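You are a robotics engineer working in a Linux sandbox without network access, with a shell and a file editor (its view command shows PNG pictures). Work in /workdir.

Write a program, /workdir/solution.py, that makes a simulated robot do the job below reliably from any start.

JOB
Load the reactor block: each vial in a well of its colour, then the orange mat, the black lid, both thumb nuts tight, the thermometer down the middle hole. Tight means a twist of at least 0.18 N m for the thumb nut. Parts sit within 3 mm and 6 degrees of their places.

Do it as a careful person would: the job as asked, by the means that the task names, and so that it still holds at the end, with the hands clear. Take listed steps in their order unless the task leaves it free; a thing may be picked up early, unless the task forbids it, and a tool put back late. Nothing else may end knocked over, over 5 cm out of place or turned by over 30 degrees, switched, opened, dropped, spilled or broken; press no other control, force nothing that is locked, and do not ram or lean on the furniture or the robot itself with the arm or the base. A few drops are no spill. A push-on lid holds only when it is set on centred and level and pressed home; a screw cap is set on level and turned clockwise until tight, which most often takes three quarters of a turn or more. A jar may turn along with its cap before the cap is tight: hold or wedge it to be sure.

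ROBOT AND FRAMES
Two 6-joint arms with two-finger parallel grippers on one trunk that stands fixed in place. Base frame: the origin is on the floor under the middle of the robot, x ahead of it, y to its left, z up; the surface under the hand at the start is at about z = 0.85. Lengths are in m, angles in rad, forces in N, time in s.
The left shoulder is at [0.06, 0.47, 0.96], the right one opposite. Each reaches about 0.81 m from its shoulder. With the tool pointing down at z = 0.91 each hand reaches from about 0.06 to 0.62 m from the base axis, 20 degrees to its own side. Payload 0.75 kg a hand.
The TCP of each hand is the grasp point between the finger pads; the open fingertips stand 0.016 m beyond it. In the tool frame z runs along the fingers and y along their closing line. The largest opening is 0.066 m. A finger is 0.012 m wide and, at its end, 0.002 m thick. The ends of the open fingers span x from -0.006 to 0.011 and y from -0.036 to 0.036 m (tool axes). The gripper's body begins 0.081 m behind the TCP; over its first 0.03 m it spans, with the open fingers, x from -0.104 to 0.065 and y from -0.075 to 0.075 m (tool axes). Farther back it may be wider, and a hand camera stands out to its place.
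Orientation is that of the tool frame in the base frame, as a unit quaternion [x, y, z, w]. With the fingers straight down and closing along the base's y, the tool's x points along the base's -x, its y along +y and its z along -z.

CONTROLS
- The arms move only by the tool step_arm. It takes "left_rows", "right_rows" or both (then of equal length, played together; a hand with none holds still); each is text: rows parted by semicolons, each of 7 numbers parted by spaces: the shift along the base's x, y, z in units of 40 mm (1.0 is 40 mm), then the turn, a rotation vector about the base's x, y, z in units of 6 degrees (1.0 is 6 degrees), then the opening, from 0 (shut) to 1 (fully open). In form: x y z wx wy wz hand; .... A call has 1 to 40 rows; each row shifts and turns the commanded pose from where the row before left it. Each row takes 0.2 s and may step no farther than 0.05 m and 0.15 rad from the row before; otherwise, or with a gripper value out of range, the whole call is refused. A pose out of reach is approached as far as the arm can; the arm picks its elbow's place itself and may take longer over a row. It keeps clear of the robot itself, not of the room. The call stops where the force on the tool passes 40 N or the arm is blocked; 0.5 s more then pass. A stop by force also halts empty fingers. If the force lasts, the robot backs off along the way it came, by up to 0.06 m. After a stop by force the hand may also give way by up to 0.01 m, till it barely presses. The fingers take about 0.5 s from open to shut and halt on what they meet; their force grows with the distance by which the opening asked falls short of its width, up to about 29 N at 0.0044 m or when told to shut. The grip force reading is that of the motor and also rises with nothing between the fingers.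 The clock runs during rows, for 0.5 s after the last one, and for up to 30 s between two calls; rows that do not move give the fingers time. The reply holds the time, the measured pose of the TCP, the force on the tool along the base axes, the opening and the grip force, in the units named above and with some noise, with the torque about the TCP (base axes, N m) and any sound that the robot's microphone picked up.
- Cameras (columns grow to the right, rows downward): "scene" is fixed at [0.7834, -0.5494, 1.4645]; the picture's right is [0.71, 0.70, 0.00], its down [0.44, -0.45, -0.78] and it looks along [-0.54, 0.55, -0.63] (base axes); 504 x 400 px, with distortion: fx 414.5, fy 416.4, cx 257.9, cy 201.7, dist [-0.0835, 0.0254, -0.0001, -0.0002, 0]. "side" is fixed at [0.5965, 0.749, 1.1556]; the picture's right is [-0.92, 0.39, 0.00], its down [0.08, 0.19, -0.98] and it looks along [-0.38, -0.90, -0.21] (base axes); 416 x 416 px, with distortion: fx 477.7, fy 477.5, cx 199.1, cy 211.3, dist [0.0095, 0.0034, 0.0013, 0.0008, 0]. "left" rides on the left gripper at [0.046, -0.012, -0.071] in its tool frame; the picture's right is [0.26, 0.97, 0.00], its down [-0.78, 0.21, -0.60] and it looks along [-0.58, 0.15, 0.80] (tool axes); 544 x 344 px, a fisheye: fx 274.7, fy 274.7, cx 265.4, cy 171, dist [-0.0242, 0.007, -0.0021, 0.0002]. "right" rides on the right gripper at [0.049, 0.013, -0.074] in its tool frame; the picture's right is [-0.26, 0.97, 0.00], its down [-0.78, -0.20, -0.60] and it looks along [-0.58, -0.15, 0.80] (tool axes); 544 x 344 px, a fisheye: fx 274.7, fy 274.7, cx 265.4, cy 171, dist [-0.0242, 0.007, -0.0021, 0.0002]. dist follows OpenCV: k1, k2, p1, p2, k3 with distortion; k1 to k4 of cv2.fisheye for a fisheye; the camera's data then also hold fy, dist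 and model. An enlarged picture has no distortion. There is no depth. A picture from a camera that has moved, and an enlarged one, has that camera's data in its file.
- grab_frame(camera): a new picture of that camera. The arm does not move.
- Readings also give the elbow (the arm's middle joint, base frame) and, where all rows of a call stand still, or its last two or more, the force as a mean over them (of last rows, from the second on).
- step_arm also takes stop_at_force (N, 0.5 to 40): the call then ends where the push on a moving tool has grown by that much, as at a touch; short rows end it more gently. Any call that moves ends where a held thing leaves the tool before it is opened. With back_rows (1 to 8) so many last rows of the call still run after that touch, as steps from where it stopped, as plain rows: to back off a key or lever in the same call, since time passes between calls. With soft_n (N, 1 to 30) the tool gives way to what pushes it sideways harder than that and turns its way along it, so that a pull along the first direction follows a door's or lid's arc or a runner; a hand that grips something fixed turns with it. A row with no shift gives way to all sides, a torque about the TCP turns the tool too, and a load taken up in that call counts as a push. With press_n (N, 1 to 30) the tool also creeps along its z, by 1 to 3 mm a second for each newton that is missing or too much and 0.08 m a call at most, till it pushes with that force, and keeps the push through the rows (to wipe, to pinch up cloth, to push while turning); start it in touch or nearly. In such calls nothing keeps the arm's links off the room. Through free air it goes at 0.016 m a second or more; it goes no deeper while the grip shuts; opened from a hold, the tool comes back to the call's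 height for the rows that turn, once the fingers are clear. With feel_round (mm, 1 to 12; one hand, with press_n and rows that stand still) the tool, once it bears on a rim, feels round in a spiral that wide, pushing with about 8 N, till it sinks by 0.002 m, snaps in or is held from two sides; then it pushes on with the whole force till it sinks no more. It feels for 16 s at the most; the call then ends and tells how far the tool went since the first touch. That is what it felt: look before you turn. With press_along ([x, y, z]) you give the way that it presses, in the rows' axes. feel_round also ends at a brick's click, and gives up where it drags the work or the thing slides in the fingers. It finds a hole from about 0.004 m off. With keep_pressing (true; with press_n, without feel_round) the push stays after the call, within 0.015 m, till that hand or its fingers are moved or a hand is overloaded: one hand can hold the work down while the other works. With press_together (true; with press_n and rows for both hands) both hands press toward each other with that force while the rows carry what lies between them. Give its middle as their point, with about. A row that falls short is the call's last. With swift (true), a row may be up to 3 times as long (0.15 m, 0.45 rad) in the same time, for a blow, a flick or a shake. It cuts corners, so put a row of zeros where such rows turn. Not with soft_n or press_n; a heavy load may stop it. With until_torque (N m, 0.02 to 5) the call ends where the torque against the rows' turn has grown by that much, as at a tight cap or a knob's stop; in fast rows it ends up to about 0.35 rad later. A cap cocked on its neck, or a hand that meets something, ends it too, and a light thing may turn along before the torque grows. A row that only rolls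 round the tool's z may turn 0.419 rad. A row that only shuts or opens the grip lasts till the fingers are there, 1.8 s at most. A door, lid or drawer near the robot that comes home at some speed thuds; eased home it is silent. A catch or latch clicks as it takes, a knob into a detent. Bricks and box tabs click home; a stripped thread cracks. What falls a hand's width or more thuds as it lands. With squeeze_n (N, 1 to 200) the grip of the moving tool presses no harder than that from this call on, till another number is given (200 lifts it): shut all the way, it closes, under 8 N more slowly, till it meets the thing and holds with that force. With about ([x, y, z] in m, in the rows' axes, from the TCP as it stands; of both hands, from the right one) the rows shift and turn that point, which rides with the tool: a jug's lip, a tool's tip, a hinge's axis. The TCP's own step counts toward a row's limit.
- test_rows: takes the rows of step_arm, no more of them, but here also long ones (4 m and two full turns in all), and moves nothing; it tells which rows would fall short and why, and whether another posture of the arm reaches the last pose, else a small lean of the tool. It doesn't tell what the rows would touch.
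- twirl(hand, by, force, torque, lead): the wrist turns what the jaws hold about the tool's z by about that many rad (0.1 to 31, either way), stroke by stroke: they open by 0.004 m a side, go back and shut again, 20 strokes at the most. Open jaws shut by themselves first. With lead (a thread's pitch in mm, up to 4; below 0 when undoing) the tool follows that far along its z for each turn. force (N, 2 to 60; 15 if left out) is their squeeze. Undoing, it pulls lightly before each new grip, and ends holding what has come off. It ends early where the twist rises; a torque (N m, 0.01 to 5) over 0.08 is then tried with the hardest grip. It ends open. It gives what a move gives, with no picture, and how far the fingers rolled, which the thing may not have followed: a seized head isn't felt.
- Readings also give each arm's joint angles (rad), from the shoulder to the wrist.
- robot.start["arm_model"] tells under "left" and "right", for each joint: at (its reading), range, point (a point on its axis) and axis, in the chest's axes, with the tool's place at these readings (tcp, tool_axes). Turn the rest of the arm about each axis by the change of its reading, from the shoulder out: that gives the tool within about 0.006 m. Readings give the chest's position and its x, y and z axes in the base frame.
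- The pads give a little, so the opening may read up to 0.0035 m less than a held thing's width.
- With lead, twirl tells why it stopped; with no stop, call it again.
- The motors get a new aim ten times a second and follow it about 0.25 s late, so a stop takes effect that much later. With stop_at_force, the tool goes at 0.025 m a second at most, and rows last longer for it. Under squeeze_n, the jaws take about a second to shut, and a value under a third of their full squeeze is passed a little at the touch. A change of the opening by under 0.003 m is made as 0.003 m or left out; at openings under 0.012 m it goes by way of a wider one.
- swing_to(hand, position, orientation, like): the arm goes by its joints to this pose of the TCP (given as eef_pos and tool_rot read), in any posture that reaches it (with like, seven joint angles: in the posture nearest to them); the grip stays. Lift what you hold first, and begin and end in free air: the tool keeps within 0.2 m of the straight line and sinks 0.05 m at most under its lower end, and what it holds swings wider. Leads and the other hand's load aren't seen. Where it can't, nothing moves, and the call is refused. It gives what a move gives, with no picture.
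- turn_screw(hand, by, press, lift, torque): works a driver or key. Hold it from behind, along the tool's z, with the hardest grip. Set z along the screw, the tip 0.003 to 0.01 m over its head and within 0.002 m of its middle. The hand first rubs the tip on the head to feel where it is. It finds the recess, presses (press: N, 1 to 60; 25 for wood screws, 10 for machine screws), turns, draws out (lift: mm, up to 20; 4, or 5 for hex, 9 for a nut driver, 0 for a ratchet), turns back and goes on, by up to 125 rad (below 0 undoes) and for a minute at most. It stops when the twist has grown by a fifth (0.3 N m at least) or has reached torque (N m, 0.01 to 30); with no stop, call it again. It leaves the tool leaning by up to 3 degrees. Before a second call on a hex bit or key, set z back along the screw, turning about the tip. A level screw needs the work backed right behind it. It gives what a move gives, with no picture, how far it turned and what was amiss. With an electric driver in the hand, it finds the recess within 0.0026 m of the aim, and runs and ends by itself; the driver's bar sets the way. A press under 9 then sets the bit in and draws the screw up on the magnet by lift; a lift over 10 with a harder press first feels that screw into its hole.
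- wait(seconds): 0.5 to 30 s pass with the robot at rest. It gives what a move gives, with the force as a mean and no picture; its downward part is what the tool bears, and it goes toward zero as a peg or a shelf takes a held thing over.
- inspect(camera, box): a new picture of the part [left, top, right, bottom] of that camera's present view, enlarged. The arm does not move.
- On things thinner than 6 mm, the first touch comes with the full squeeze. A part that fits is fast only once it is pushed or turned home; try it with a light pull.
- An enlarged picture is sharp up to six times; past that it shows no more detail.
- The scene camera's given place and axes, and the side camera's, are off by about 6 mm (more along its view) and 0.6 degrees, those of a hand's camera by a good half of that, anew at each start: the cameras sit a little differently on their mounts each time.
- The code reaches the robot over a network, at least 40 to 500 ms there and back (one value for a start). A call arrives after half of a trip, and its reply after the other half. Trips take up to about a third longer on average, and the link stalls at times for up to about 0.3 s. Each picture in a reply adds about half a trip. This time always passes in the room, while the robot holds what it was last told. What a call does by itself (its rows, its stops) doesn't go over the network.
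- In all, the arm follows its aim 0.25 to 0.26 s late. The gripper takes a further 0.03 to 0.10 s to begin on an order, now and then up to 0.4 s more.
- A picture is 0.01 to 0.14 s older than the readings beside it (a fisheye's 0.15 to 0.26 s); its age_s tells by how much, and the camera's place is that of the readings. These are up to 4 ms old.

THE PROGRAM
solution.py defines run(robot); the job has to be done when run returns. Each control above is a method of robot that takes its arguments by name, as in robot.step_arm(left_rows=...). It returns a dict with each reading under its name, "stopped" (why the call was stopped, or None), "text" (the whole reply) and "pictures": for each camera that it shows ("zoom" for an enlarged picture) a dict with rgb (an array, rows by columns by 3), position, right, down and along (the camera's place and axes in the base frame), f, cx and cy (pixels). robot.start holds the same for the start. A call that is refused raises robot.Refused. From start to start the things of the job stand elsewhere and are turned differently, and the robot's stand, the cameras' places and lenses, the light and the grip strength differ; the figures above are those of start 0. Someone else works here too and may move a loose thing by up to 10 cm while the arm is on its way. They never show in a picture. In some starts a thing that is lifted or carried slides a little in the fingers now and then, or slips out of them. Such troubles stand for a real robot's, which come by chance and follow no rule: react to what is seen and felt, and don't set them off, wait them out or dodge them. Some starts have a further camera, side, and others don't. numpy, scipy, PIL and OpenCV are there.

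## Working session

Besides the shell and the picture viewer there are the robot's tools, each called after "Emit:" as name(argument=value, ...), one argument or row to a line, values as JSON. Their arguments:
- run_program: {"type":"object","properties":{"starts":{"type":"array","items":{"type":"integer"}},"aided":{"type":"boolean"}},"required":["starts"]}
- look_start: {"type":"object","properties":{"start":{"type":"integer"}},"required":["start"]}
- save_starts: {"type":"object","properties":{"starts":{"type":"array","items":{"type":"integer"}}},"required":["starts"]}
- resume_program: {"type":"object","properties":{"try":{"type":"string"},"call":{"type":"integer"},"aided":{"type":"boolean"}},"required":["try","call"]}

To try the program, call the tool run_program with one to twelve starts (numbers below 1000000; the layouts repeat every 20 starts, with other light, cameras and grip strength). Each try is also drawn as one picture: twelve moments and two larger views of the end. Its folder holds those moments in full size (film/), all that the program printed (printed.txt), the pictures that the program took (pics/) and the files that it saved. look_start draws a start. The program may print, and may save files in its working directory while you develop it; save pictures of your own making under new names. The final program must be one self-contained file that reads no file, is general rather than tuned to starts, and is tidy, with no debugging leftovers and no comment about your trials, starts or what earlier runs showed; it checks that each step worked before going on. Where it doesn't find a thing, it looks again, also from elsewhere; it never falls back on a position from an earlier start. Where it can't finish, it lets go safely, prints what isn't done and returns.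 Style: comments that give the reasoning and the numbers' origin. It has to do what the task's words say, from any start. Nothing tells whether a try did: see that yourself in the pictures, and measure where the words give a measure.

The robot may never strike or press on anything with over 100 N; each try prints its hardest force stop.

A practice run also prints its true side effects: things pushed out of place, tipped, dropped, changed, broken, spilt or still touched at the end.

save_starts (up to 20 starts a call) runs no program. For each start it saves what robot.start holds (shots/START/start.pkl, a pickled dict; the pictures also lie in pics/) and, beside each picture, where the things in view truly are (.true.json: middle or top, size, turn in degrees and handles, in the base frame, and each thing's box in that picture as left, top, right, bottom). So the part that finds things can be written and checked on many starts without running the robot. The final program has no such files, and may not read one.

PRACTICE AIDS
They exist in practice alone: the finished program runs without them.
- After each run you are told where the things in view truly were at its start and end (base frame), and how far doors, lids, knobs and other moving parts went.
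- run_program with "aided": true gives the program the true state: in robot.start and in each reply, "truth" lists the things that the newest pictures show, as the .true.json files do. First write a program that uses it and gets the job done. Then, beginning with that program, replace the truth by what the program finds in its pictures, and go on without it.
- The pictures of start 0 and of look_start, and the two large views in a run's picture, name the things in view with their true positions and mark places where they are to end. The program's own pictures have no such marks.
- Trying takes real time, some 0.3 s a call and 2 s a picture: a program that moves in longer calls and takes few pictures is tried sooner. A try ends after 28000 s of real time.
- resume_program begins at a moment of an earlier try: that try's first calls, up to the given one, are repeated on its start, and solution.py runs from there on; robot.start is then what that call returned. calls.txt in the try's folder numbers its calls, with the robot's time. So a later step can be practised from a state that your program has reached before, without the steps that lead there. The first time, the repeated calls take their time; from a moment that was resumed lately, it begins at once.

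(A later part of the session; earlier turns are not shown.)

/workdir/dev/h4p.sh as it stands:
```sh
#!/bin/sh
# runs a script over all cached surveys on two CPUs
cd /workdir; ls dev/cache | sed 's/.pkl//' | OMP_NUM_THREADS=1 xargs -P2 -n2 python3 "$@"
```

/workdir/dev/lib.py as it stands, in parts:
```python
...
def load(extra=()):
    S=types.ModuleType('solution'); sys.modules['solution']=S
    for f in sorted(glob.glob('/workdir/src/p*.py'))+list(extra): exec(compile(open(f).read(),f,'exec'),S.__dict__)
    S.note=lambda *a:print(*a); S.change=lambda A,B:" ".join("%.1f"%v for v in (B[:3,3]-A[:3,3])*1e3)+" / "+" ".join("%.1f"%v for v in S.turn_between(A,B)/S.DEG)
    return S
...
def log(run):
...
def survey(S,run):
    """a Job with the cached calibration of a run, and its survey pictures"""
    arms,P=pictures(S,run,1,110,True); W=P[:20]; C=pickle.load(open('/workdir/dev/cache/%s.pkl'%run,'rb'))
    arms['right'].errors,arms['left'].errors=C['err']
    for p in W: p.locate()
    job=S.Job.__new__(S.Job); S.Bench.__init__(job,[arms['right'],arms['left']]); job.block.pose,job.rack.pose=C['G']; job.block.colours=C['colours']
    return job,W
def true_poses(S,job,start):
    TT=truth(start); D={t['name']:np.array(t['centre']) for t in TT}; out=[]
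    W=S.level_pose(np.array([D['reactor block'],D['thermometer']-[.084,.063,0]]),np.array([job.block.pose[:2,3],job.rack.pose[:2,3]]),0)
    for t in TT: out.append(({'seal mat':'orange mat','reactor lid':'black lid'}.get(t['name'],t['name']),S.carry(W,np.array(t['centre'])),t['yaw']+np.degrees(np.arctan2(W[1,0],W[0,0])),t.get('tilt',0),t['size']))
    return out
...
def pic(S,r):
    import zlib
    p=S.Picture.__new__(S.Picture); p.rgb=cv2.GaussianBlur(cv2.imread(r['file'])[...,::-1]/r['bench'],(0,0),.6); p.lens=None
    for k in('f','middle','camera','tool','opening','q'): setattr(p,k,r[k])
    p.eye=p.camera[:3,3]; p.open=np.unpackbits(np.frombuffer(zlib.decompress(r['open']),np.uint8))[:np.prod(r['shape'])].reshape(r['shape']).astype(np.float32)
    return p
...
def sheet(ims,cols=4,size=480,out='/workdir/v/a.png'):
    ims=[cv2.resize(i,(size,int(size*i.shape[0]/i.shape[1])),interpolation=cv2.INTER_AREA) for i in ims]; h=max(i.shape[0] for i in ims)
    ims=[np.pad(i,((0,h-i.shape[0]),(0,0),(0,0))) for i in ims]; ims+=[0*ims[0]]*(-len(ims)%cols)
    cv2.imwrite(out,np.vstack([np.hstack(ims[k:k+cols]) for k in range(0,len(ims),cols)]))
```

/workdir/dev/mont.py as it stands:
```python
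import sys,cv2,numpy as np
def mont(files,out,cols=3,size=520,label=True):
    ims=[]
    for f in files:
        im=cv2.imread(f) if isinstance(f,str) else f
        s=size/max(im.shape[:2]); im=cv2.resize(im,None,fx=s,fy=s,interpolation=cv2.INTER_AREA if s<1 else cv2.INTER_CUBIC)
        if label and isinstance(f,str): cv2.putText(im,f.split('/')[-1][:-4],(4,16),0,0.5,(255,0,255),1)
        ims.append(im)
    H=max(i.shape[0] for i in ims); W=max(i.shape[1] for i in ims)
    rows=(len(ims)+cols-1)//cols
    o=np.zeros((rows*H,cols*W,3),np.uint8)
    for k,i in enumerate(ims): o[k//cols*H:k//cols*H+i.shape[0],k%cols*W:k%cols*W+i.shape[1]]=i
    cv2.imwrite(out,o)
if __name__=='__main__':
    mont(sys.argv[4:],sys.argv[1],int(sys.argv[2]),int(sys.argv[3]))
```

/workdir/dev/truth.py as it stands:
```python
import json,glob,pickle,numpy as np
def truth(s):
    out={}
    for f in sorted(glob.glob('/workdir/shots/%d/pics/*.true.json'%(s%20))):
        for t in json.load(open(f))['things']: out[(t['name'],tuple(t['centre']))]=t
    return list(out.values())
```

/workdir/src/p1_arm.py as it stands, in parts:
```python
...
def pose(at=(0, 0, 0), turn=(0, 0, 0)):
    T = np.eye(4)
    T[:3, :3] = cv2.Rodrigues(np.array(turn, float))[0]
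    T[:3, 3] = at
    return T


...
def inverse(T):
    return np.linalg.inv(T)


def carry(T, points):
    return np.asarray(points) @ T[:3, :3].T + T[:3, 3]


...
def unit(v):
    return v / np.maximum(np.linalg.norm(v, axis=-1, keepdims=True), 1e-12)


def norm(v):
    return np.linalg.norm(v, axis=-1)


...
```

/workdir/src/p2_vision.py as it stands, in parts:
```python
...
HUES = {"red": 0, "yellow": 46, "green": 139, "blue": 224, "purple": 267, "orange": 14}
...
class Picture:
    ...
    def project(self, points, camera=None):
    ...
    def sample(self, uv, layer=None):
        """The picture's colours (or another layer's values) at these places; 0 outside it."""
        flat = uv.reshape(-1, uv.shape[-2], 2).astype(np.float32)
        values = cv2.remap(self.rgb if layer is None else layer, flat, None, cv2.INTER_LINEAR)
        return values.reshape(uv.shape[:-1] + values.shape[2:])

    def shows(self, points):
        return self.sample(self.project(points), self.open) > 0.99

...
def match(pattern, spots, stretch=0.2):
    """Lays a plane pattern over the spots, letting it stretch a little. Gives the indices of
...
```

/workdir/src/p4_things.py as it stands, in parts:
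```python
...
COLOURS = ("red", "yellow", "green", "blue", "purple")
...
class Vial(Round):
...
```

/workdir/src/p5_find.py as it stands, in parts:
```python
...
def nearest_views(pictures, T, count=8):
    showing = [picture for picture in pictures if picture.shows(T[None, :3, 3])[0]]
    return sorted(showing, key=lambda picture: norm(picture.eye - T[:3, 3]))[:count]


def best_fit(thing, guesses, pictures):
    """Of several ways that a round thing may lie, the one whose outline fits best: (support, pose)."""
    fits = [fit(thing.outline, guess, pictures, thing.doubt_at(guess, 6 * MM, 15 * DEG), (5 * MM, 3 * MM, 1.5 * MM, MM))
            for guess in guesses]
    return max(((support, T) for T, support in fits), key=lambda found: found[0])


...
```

View /workdir/v/b.png

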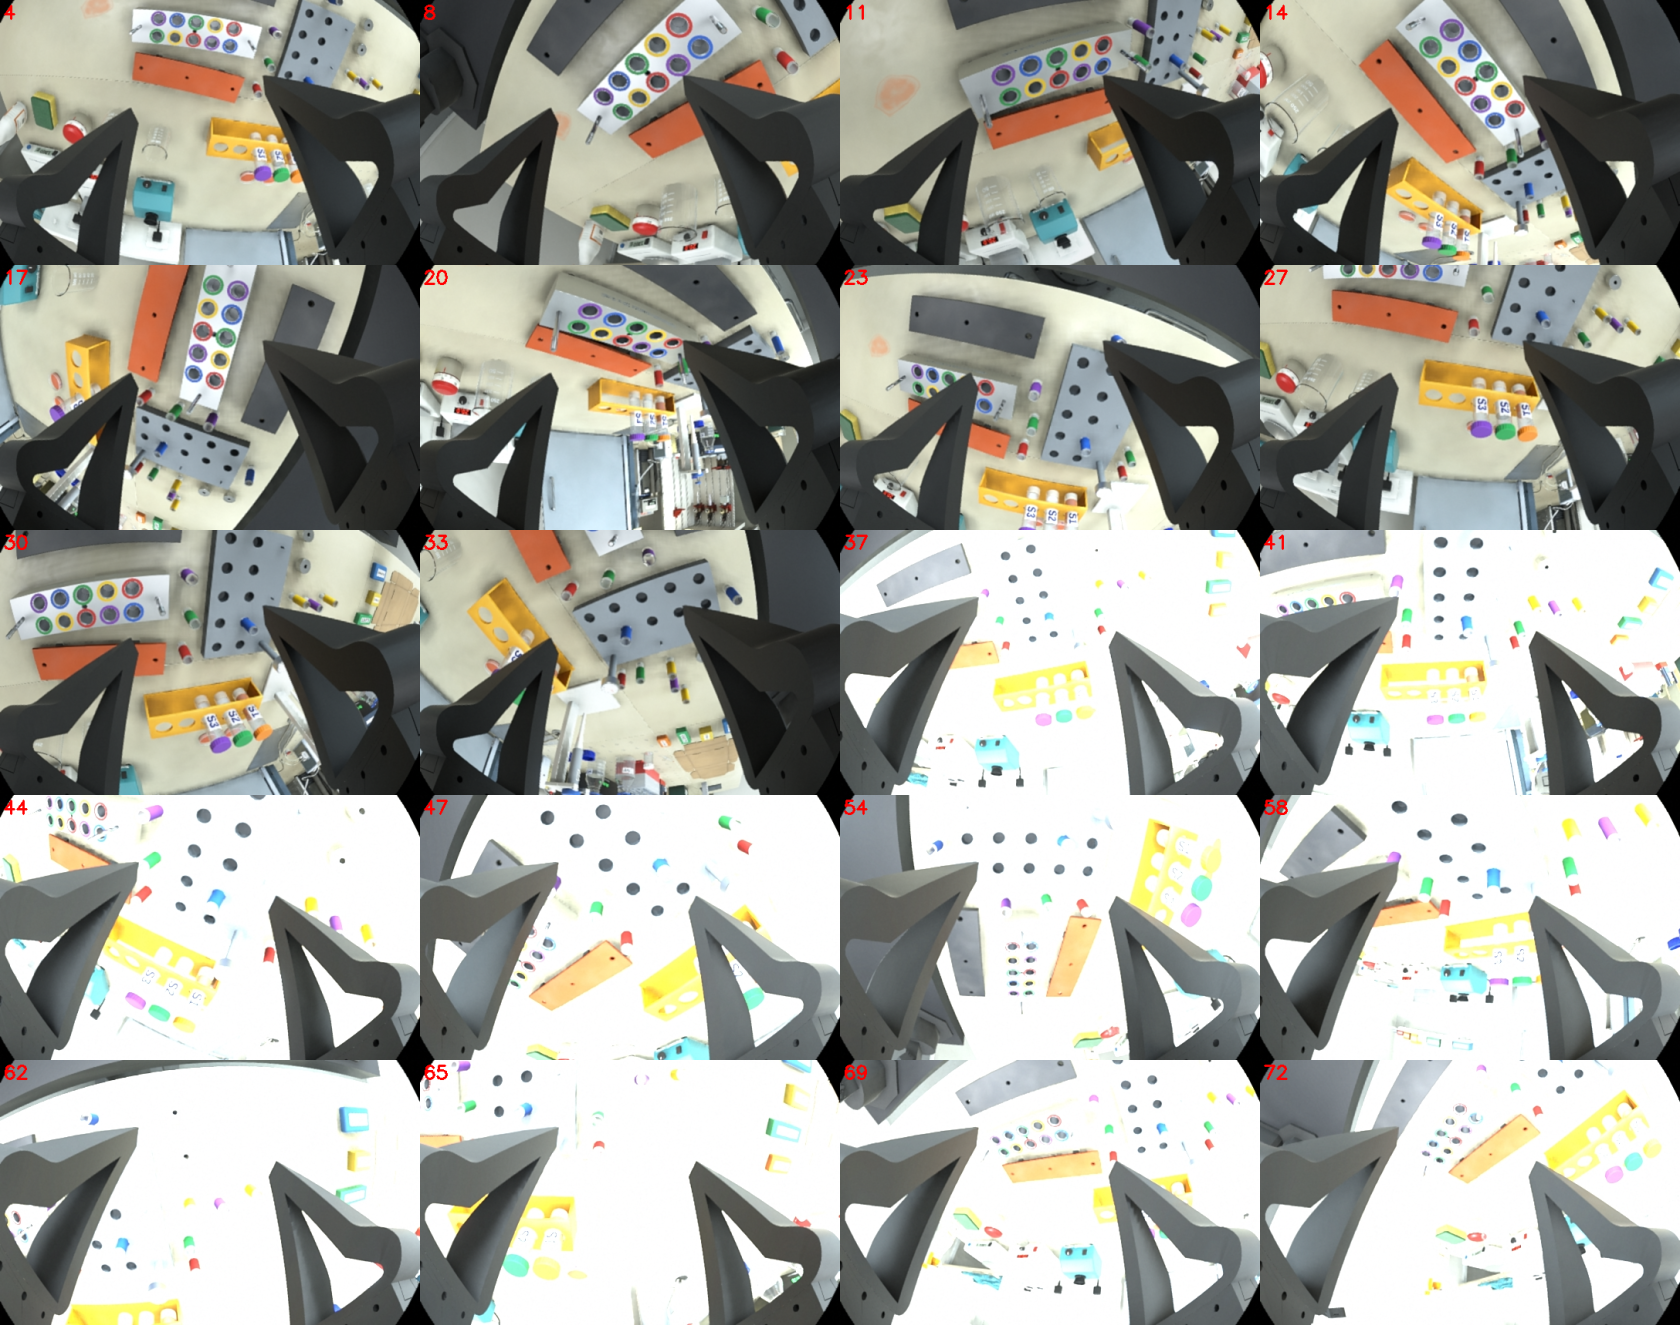

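```bash
cd /workdir; timeout 100 python3 - <<'E'
import sys; sys.path.insert(0,'dev')
from lib import *
ims=[]
for r in ('024_start403','024_start411','018_start63'):
    for h in('left','right'):
        ims.append(cv2.imread('runs/%s/pics/000_%s.png'%(r,h)))
sheet(ims,2,544)
L=log('024_start403'); print({k:v for k,v in L[0][2]['pictures']['left'].items()}); print(L[0][2]['left_eef_pos'])
E
```

```text
{'position': array([0.22, 0.09, 1.15]), 'right': array([-0.25,  0.97,  0.02]), 'down': array([0.78, 0.19, 0.59]), 'along': array([ 0.57,  0.16, -0.81]), 'f': 274.7, 'cx': 265.4, 'cy': 171.0, 'fy': 274.7, 'dist': array([-0.02,  0.01, -0.  ,  0.  ]), 'model': 'fisheye', 'age_s': 0.259, 'file': '/workdir/runs/024_start403/pics/000_left.png'}
[0.2697, 0.1041, 1.0717]
```

View /workdir/v/a.png

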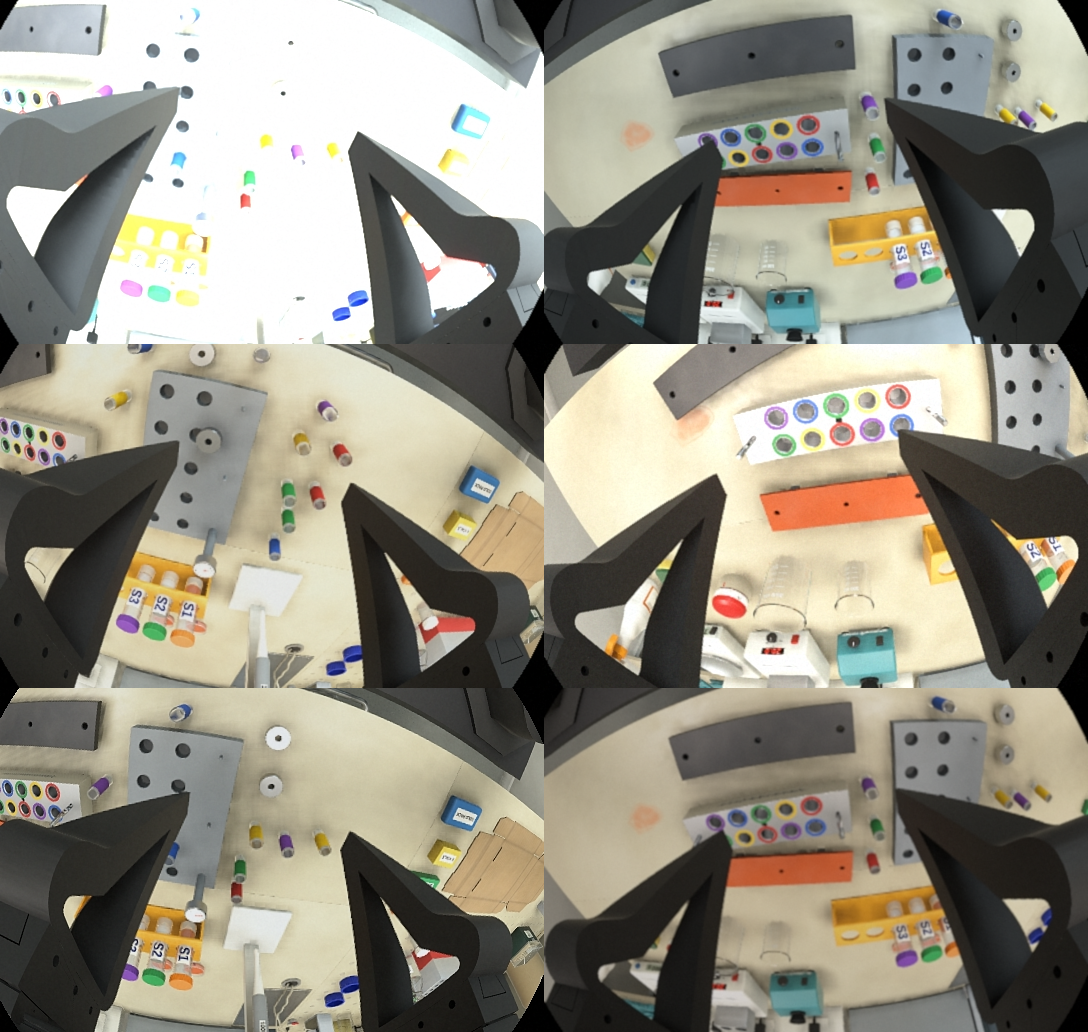

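Emit:
save_starts(
  starts=[1000,1001,1002,1003,1004,1005,1006,1007,1008,1009,1010,1011,1012,1013,1014,1015,1016,1017,1018,1019],
)

```text
shots/1000: start.pkl, pics/000_scene.true.json, pics/000_right.true.json, pics/000_left.true.json, pics/000_side.true.json
shots/1001: start.pkl, pics/000_scene.true.json, pics/000_right.true.json, pics/000_left.true.json, pics/000_side.true.json
shots/1002: start.pkl, pics/000_scene.true.json, pics/000_right.true.json, pics/000_left.true.json, pics/000_side.true.json
shots/1003: start.pkl, pics/000_scene.true.json, pics/000_right.true.json, pics/000_left.true.json, pics/000_side.true.json
shots/1004: start.pkl, pics/000_scene.true.json, pics/000_right.true.json, pics/000_left.true.json, pics/000_side.true.json
shots/1005: start.pkl, pics/000_scene.true.json, pics/000_right.true.json, pics/000_left.true.json, pics/000_side.true.json
shots/1006: start.pkl, pics/000_scene.true.json, pics/000_right.true.json, pics/000_left.true.json, pics/000_side.true.json
shots/1007: start.pkl, pics/000_scene.true.json, pics/000_right.true.json, pics/000_left.true.json, pics/000_side.true.json
shots/1008: start.pkl, pics/000_scene.true.json, pics/000_right.true.json, pics/000_left.true.json, pics/000_side.true.json
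shots/1009: start.pkl, pics/000_scene.true.json, pics/000_right.true.json, pics/000_left.true.json, pics/000_side.true.json
shots/1010: start.pkl, pics/000_scene.true.json, pics/000_right.true.json, pics/000_left.true.json, pics/000_side.true.json
shots/1011: start.pkl, pics/000_scene.true.json, pics/000_right.true.json, pics/000_left.true.json, pics/000_side.true.json
shots/1012: start.pkl, pics/000_scene.true.json, pics/000_right.true.json, pics/000_left.true.json, pics/000_side.true.json
shots/1013: start.pkl, pics/000_scene.true.json, pics/000_right.true.json, pics/000_left.true.json, pics/000_side.true.json
shots/1014: start.pkl, pics/000_scene.true.json, pics/000_right.true.json, pics/000_left.true.json, pics/000_side.true.json
shots/1015: start.pkl, pics/000_scene.true.json, pics/000_right.true.json, pics/000_left.true.json, pics/000_side.true.json
shots/1016: start.pkl, pics/000_scene.true.json, pics/000_right.true.json, pics/000_left.true.json, pics/000_side.true.json
shots/1017: start.pkl, pics/000_scene.true.json, pics/000_right.true.json, pics/000_left.true.json, pics/000_side.true.json
shots/1018: start.pkl, pics/000_scene.true.json, pics/000_right.true.json, pics/000_left.true.json, pics/000_side.true.json
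shots/1019: start.pkl, pics/000_scene.true.json, pics/000_right.true.json, pics/000_left.true.json, pics/000_side.true.json
```

```bash
cd /workdir; cat > dev/e1.py <<'E'
import glob,cv2,numpy as np
seen={}
for f in glob.glob('/workdir/shots/*/pics/000_left.png')+glob.glob('/workdir/runs/*/pics/000_left.png'):
    d=f.split('/')[-3]; s=int(d.split('start')[-1])
    if 'runs' in f and s in seen: continue
    if 'runs' in f and not(d[:3] in('023','024','018','010','011')): continue
    seen[s]=[]
    for c in('left','right','scene','side'):
        im=cv2.imread(f.replace('left',c))
        seen[s].append(np.nan if im is None else np.percentile(im.mean(-1),75))
A=np.array(list(seen.values())); print(len(A))
for k,c in enumerate(('left','right','scene','side')): print(c,np.sort(A[:,k][np.isfinite(A[:,k])]).round().astype(int)[[0,1,2,3,5,10,20,-20,-10,-6,-5,-4,-3,-2,-1]])
print([(s,np.round(v)) for s,v in seen.items() if np.nanmax(v[:2])>225 or np.nanmin(v[:2])<120])
E
timeout 100 python3 dev/e1.py
```

```text
79
left [149 153 154 155 159 167 177 210 219 226 226 229 234 250 255]
right [144 154 154 156 158 165 175 203 214 220 220 227 231 232 233]
scene [156 157 157 163 168 175 182 214 228 229 231 235 239 241 247]
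side [133 147 150 151 157 163 174 200 213 220 222 224 226 228 255]
[(1018, array([219., 232., 221., 201.])), (18, array([250., 233., 231., 224.])), (16, array([226., 216., 203., 178.])), (304, array([229., 211., 213., 186.])), (410, array([226., 176., 220., 180.])), (24, array([214., 227., 228., 228.])), (403, array([255., 183., 178., 196.])), (309, array([234., 191., 203., 222.])), (411, array([198., 231., 228., 220.]))]
```

```bash
cd /workdir; cat > dev/g3.py <<'E'
from lib import *
S=load(); S.note=lambda *a:None
def tint2(colour,k):
    def strength(rgb):
        r,g,b=np.moveaxis(rgb,-1,0); top=np.maximum(np.maximum(r,g),b)
        ch=(r-(g+b)/2+.866j*(g-b))*np.exp(-1j*S.HUES[colour]*S.DEG)
        return np.maximum(ch.real-np.where(top>235,.7,k)*abs(ch.imag),0)/(top+25)
    return strength
t0=S.tint
for run in sys.argv[1:]:
    job,W=survey(S,run); start=int(run.split('start')[1]); out=[]
    for nm,c,yaw,tilt,size in true_poses(S,job,start):
        if 'vial' not in nm or tilt>10: continue
        v=S.Vial(nm.split()[0]); T=S.pose(c-[0,0,.0225]); row=[S.COLOURS.index(v.colour)]
        show=[p for p in W if p.shows(c[None])[0]]
        side=sorted(show,key=lambda p:-S.norm(S.unit(p.eye-c)[:2])/S.norm(p.eye-c))[:6]
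        for V,k in((S.nearest_views(W,T),None),(side,None),(side,2),(side,1)):
            S.tint=t0 if k is None else (lambda c:tint2(c,k))
            row.append(S.best_fit(v,[T],V)[0])
        hs=np.array([cv2.cvtColor(p.sample(p.project((c+[0,0,.005])[None]))[None],cv2.COLOR_RGB2HSV)[0,0,0] for p in side])
        row.append(np.median((hs-S.HUES[v.colour]+180)%360-180)); print(start,*np.round(row,2))
E
timeout 500 dev/h4p.sh dev/g3.py > /tmp/g3.txt; python3 - <<'E'
import numpy as np
A=np.loadtxt('/tmp/g3.txt'); np.set_printoptions(precision=2,suppress=True)
for k in range(5):
    B=A[A[:,1]==k]; print(k,len(B),'mean',B[:,2:].mean(0),'p10',np.percentile(B[:,2:],10,axis=0),'min',B[:,2:].min(0),'maxhue',B[:,-1].max())
print(A[A[:,5]<.5])
E
```

```text
0 52 mean [0.86 0.86 0.86 0.88 0.89] p10 [ 0.77  0.79  0.79  0.81 -0.62] min [ 0.61  0.62  0.67  0.69 -1.78] maxhue 4.34
1 52 mean [0.86 0.88 0.88 0.9  0.43] p10 [ 0.79  0.81  0.81  0.82 -1.19] min [ 0.69  0.73  0.76  0.77 -3.05] maxhue 7.95
2 52 mean [ 0.67  0.67  0.67  0.74 -1.16] p10 [ 0.55  0.53  0.52  0.6  -6.37] min [ 0.37  0.37  0.37  0.5  -9.31] maxhue 9.41
3 52 mean [0.81 0.81 0.81 0.83 0.14] p10 [ 0.69  0.7   0.71  0.75 -0.7 ] min [  0.43   0.56   0.56   0.56 -13.73] maxhue 3.38
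4 51 mean [ 0.78  0.78  0.78  0.8  -0.26] p10 [ 0.67  0.67  0.68  0.71 -4.32] min [ 0.4   0.44  0.44  0.53 -7.01] maxhue 7.69
[]
```

```bash
cd /workdir; ls dev/cache2; (echo 024_start406 024_start407 024_start408 024_start410 024_start411 024_start414 024_start415 024_start417 024_start403 024_start418 | OMP_NUM_THREADS=1 nohup timeout 1500 xargs -P2 -n1 python3 dev/replay.py > /tmp/replay.txt 2>&1 &) ; cat dev/m9.py | head -50; cat src/p3_calibrate.py | sed -n 1,75p
```

```text
023_start301.pkl
023_start302.pkl
023_start304.pkl
023_start305.pkl
023_start307.pkl
023_start309.pkl
023_start312.pkl
023_start313.pkl
023_start316.pkl
023_start317.pkl
023_start318.pkl
023_start319.pkl
024_start400.pkl
024_start404.pkl
from lib import *
S=load(); LOG=[]; S.note=lambda *a:LOG.append(a); S.checkpoint=lambda *a:None; S.seen=lambda n:''
R=[r for f in sorted(glob.glob('dev/cache2/023*')) for r in pickle.load(open(f,'rb'))]
MM=.001; from collections import defaultdict
st=defaultdict(list); seen=set()
for r in R:
    if r['file'] in seen or r['who'] not in sys.argv[1:]: continue
    seen.add(r['file']); b=bench_of(S,r); p=pic(S,r); t=b.things[r['thing']] if r['thing'] is not None else None; tag=r['file'].split('/')[-3][-3:],r['call']
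    arm=types.SimpleNamespace(look=lambda pts:p,load=t,held=S.inverse(p.tool)@r['guess'],tool=p.tool,grips=lambda t:True)
    if r['who']=='confirm' or r['who']=='gauge' and t not in b.placed:
        seat=r['guess'] if r['who']=='confirm' else S.pose([*r['guess'][:2,3],S.STUD_TOP-7*MM+b.block.pose[2,3]-S.BLOCK_TOP])
        b.bound=t,S.inverse(b.block.pose)@seat; LOG.clear(); ok=b.is_seated([p]); st['seat '+t.name.split()[-1]].append([LOG[-1][3],float(LOG[-1][4].split()[2])])
        if not ok or len(LOG)>1: print(tag,ok,LOG)
    elif r['who']=='gauge':
        t.pose=r['guess']
        try: b.gauge(arm,t); st['gauge'].append([LOG[-1][1],LOG[-1][3]-r['T'][2,3]*1e3,r['support']])
        except S.Trouble as e: print(tag,e,LOG[-1],r['support'])
    elif r['who']=='measure_load':
        try: b.measure_load(arm); st['load '+t.name.split()[-1]].append([LOG[-1][2],LOG[-1][2]>LOG[-1][-1]+.01])
        except S.Trouble as e: print(tag,e,LOG[-1])
        if LOG[-1][2]>LOG[-1][-1]+.01: print(tag,*LOG[-1])
for k,v in st.items(): print(k,len(v),np.percentile(np.array(v,float),[0,5,50,95,100],axis=0).T.round(2).tolist())


# ---------------------------------------------------------------- calibrating the arms
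# The readings are some degrees off, far too much for these fits. The block's ten rings and the
# rack's ten holes are exact grids on level faces, so views of them show each arm's errors.


class Grid:
    """Two rows of five round marks on a level face. Its pose is their middle, x along the rows."""

    pose = None

    def __init__(self):
        self.marks = self.pitch * np.array([[i, j, 0] for j in (-0.5, 0.5) for i in range(-2, 3)])

    def outline(self, eye):
        return [(np.vstack([circle(self.radius, 0, mark[:2], 20) for mark in self.marks]), self.feature)]

    def spot(self, picture):
        """The grid's pose, the marks that show and their places, if it is anywhere in the picture."""
        rgb, seen = picture.from_above(self.height)
        level, r = self.feature(rgb), self.radius / MM
        score = ring_mean(level, self.inside / MM, r) - ring_mean(level, r + 1, r + 3)
        if self.inside:
            score = np.minimum(score, ring_mean(level, self.inside / MM, r) - ring_mean(level, 0, self.inside / MM - 1))
        else:  # the block's wells are dark too, but have coloured rims
            score *= ring_mean(vividness(rgb) > 0.25, 0, 25) < 0.1
        met, spots = match(self.marks, peaks(score * (ring_mean(seen, 0, r + 3) > 0.99), self.faintest))
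        if len(met) < 7 or np.ptp(self.marks[met, 0]) < np.ptp(self.marks[:, 0]):
            return None  # without both end columns, it could be a column off
        found = level_pose(self.marks[met], spots, self.height)
        return found, self.marks[met], picture.project(np.c_[spots, np.full(len(spots), self.height)])

    def search(self, pictures):
        """Finds the grid afresh. Gives the sightings that agree: (picture, grid, marks, places)."""
        found = [(picture, *spot) for picture in pictures if (spot := self.spot(picture))]
        if found:
            middles = np.array([T[:3, 3] for _, T, _, _ in found])
            T = found[np.argmin(norm(middles - middles[:, None]).sum(1))][1]
            self.pose = T if T[:3, 0] @ self.lengthwise > 0 else T @ turns(Z, np.pi)
        return [(picture, self, marks * np.sign(T[:3, 0] @ self.pose[:3, 0]), uv)
                for picture, T, marks, uv in found if norm(T[:3, 3] - self.pose[:3, 3]) < 0.08]

    def trace(self, pictures):
        """The same, finer, by the marks' edges near where they are expected."""
        sightings = []
        for picture in pictures:
            marks = self.marks[picture.shows(carry(self.pose, self.marks))]
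            if len(marks) >= 5:
                T, support = fit(self.outline, self.pose, [picture], [4 * MM] * 3 + [2 * DEG] * 3)
                if support > 0.6:
                    sightings.append((picture, self, marks, picture.project(carry(T, marks))))
        return sightings


def fingertip_outline(eye, opening=FULL_OPENING):
    """The last 25 mm of the open fingers as the hand's camera sees them; slopes as measured."""
    curves = []
    for side in (-1, 1):
        def corner(x, y, up):
            return np.array([x * MM, side * (opening / 2 + y * MM), TIP - up * MM])
        curves += [segment(corner(8.67, 2.53, 2), corner(12.97, 13.18, 25), [1, side, 0], 12),
                   segment(corner(7.3, 0, 0), corner(-0.7, 0, 0), [0, -side, 0], 6),
                   segment(corner(-2.38, 0.2, 2), corner(-10.73, 2.5, 25), [0, -side, 0], 12)]
    return [(np.vstack(curves), darkness)]


def find_fingertips(pictures):
    """Where the corners of the open fingertips lie in the arm's camera, whose place on its mount
    may be over a centimetre off. In the mean of several pictures the fingers stand out sharp."""
    mean = copy.copy(pictures[0])
    mean.rgb = np.mean([p.rgb for p in pictures], 0)
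    curve = fingertip_outline(None)[0][0]
    shifts = np.mgrid[-12:13, -12:13, -24:25:2].reshape(3, -1).T * MM @ mean.camera[:3, :3].T
    inside, outside = (mean.sample(mean.project(shifts[:, None] + carry(mean.tool, curve[:, :3] + d * unit(curve[:, 6:]))),
```

```bash
cd /workdir; python3 - <<'E'
import glob,re,numpy as np
from collections import defaultdict
D=defaultdict(list)
for f in glob.glob('runs/024_start*/notes.txt')+glob.glob('runs/023_start*/notes.txt'):
    new='024' in f
    for l in open(f):
        m=re.match(r'\d+ \d+ (confirm|close|check|load|gauge|block|mark) ?([a-z ]*?) (?:(\d+) )?([01]\.\d+) ',l)
        if m and (new or m[1]in('close','check')) and '403' not in f:
            nm=m[2].split()[-1] if m[2] else ''
            if nm=='vial' and 'green' in l: nm='green'
            if m[1]=='confirm' and m[3]!='0': print(f[5:17],l.strip()); continue
            D[m[1],nm].append(float(m[4]))
for k,v in sorted(D.items()): v=np.sort(v); print(k,len(v),v[:9] if k[0]!='close' else v[v<.72],np.median(v))
E
cat /tmp/replay.txt
```

```text
024_start404 1213 2080 confirm thermometer 6 0.34 -0.4 -0.2 5.8 / -0.3 -1.0 -0.0
024_start404 1213 2080 confirm thermometer 12 0.33 -1.0 1.7 13.8 / -2.3 -2.1 0.0
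024_start404 1213 2080 confirm thermometer 18 0.53 -0.7 0.9 19.3 / -2.7 -2.3 -0.0
('block', '') 129 [0.63 0.65 0.65 0.65 0.69 0.7  0.71 0.74 0.74] 0.99
('check', 'green') 106 [0.64 0.75 0.86 0.88 0.89 0.9  0.9  0.92 0.92] 0.98
('check', 'lid') 23 [0.82 0.83 0.84 0.89 0.89 0.91 0.92 0.92 0.93] 0.95
('check', 'mat') 24 [0.85 0.86 0.87 0.88 0.89 0.89 0.89 0.91 0.91] 0.93
('check', 'nut') 103 [0.   0.22 0.51 0.54 0.56 0.56 0.6  0.6  0.61] 0.73
('check', 'thermometer') 20 [0.71 0.78 0.79 0.82 0.85 0.86 0.88 0.89 0.9 ] 0.915
('check', 'vial') 369 [0.   0.19 0.2  0.84 0.87 0.88 0.88 0.88 0.89] 0.98
('close', 'green') 10 [0.68] 0.87
('close', 'nut') 211 [0.64] 0.92
('close', 'vial') 17 [0.24 0.27 0.27 0.28 0.31 0.31 0.67] 0.88
('confirm', 'green') 21 [0.78 0.96 0.96 0.96 1.   1.   1.   1.   1.  ] 1.0
('confirm', 'lid') 10 [0.74 0.76 0.76 0.76 0.77 0.78 0.8  0.8  0.82] 0.775
('confirm', 'mat') 10 [0.76 0.78 0.79 0.81 0.81 0.81 0.82 0.83 0.83] 0.81
('confirm', 'nut') 20 [0.63 0.64 0.65 0.66 0.67 0.68 0.68 0.68 0.69] 0.705
('confirm', 'thermometer') 10 [0.25 0.47 0.89 0.92 0.94 0.95 0.97 0.97 0.98] 0.945
('confirm', 'vial') 88 [0.87 0.88 0.92 0.92 0.92 0.92 0.92 0.92 0.96] 1.0
('gauge', '') 239 [0.35 0.64 0.64 0.64 0.65 0.65 0.66 0.66 0.67] 0.76
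('load', 'green') 68 [0.92 0.94 0.94 0.94 0.95 0.95 0.97 0.97 0.97] 1.0
('load', 'lid') 20 [0.62 0.72 0.74 0.76 0.81 0.81 0.82 0.83 0.84] 0.845
('load', 'mat') 20 [0.71 0.72 0.72 0.73 0.78 0.81 0.81 0.81 0.82] 0.825
('load', 'nut') 58 [0.58 0.58 0.62 0.63 0.66 0.67 0.67 0.69 0.69] 0.73
('load', 'thermometer') 20 [0.54 0.69 0.7  0.71 0.72 0.76 0.78 0.78 0.8 ] 0.83
('load', 'vial') 260 [0.92 0.92 0.94 0.95 0.95 0.95 0.95 0.97 0.97] 1.0
('mark', '') 32 [0.41 0.47 0.56 0.56 0.66 0.66 0.78 0.79 0.81] 0.86
```

```bash
cd /workdir; cp -r src src_024; cat /tmp/ed1.py; cat /tmp/replay.txt; cat > dev/t1.py <<'E'
from lib import *
S=load(); ims=[]
R=[r for f in sorted(glob.glob('/workdir/dev/cache2/024*')) for r in pickle.load(open(f,'rb')) if r['name']=='thermometer' and r['who']=='measure_load']
B={}
for r in R:
    if r['file'] not in B or r['support']>B[r['file']]['support']: B[r['file']]=r
for r in B.values():
    p=pic(S,r); print(r['file'].split('/')[-3][-3:],r['call'],round(r['support'],2),r['drawn'],'eye',(S.carry(S.inverse(r['T']),p.eye)*1e3).round(),'pad',(S.carry(S.inverse(r['T'])@p.tool,S.PAD)*1e3).round(1))
    if r['drawn']: ims.append(show(S,r))
sheet(ims[:12],4,480)
E
sleep 200; cat /tmp/replay.txt; timeout 100 python3 dev/t1.py
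```

```text
import re
def sub(f,a,b,n=1):
    s=open(f).read(); assert s.count(a)>=1,(f,a); assert n!=1 or s.count(a)==1,(f,a,s.count(a)); open(f,'w').write(s.replace(a,b))
P1,P2,P3,P4,P5,P6,P7,P8=['src/'+n for n in 'p1_arm.py p2_vision.py p3_calibrate.py p4_things.py p5_find.py p6_plan.py p7_handle.py p8_job.py'.split()]
024_start406 120 978 979
024_start407 151 1253 1254
024_start408 119 1026 1027
024_start410 119 1004 1005
024_start411 129 1061 1062
404 1153 0.83 False eye [-79. -60.  71.] pad [-2.3 -1.5 64.8]
404 1158 0.94 True eye [-79. -60.  73.] pad [-2.3 -1.8 64.7]
404 1169 0.71 True eye [-84. -64.  70.] pad [-7.4 -5.8 66.4]
404 1186 0.71 True eye [-86. -66.  69.] pad [-9.3 -7.8 66.6]
406 940 0.93 False eye [ 43.  64. 130.] pad [ 1.2  1.4 65.3]
406 947 0.76 True eye [ 42.  66. 128.] pad [ 1.   1.4 65.1]
407 1219 0.78 False eye [-38.  85.  85.] pad [-0.6  1.2 63. ]
407 1225 0.85 True eye [-38.  85.  85.] pad [-0.7  1.3 63.2]
408 996 0.8 False eye [-58. -72.  95.] pad [-0.2 -0.4 62.1]
408 1002 0.9 True eye [-58. -72.  92.] pad [ 0.5  0.8 61.7]
410 974 0.83 False eye [-78. -55. 100.] pad [-0.6 -0.5 64.3]
410 980 0.85 True eye [-78. -54.  98.] pad [ 0.1  0.1 64. ]
411 1032 0.62 False eye [-57. -40. 121.] pad [ 1.   0.6 60.5]
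411 1037 0.72 True eye [-63. -44. 116.] pad [ 0.3  0.2 62.5]
```

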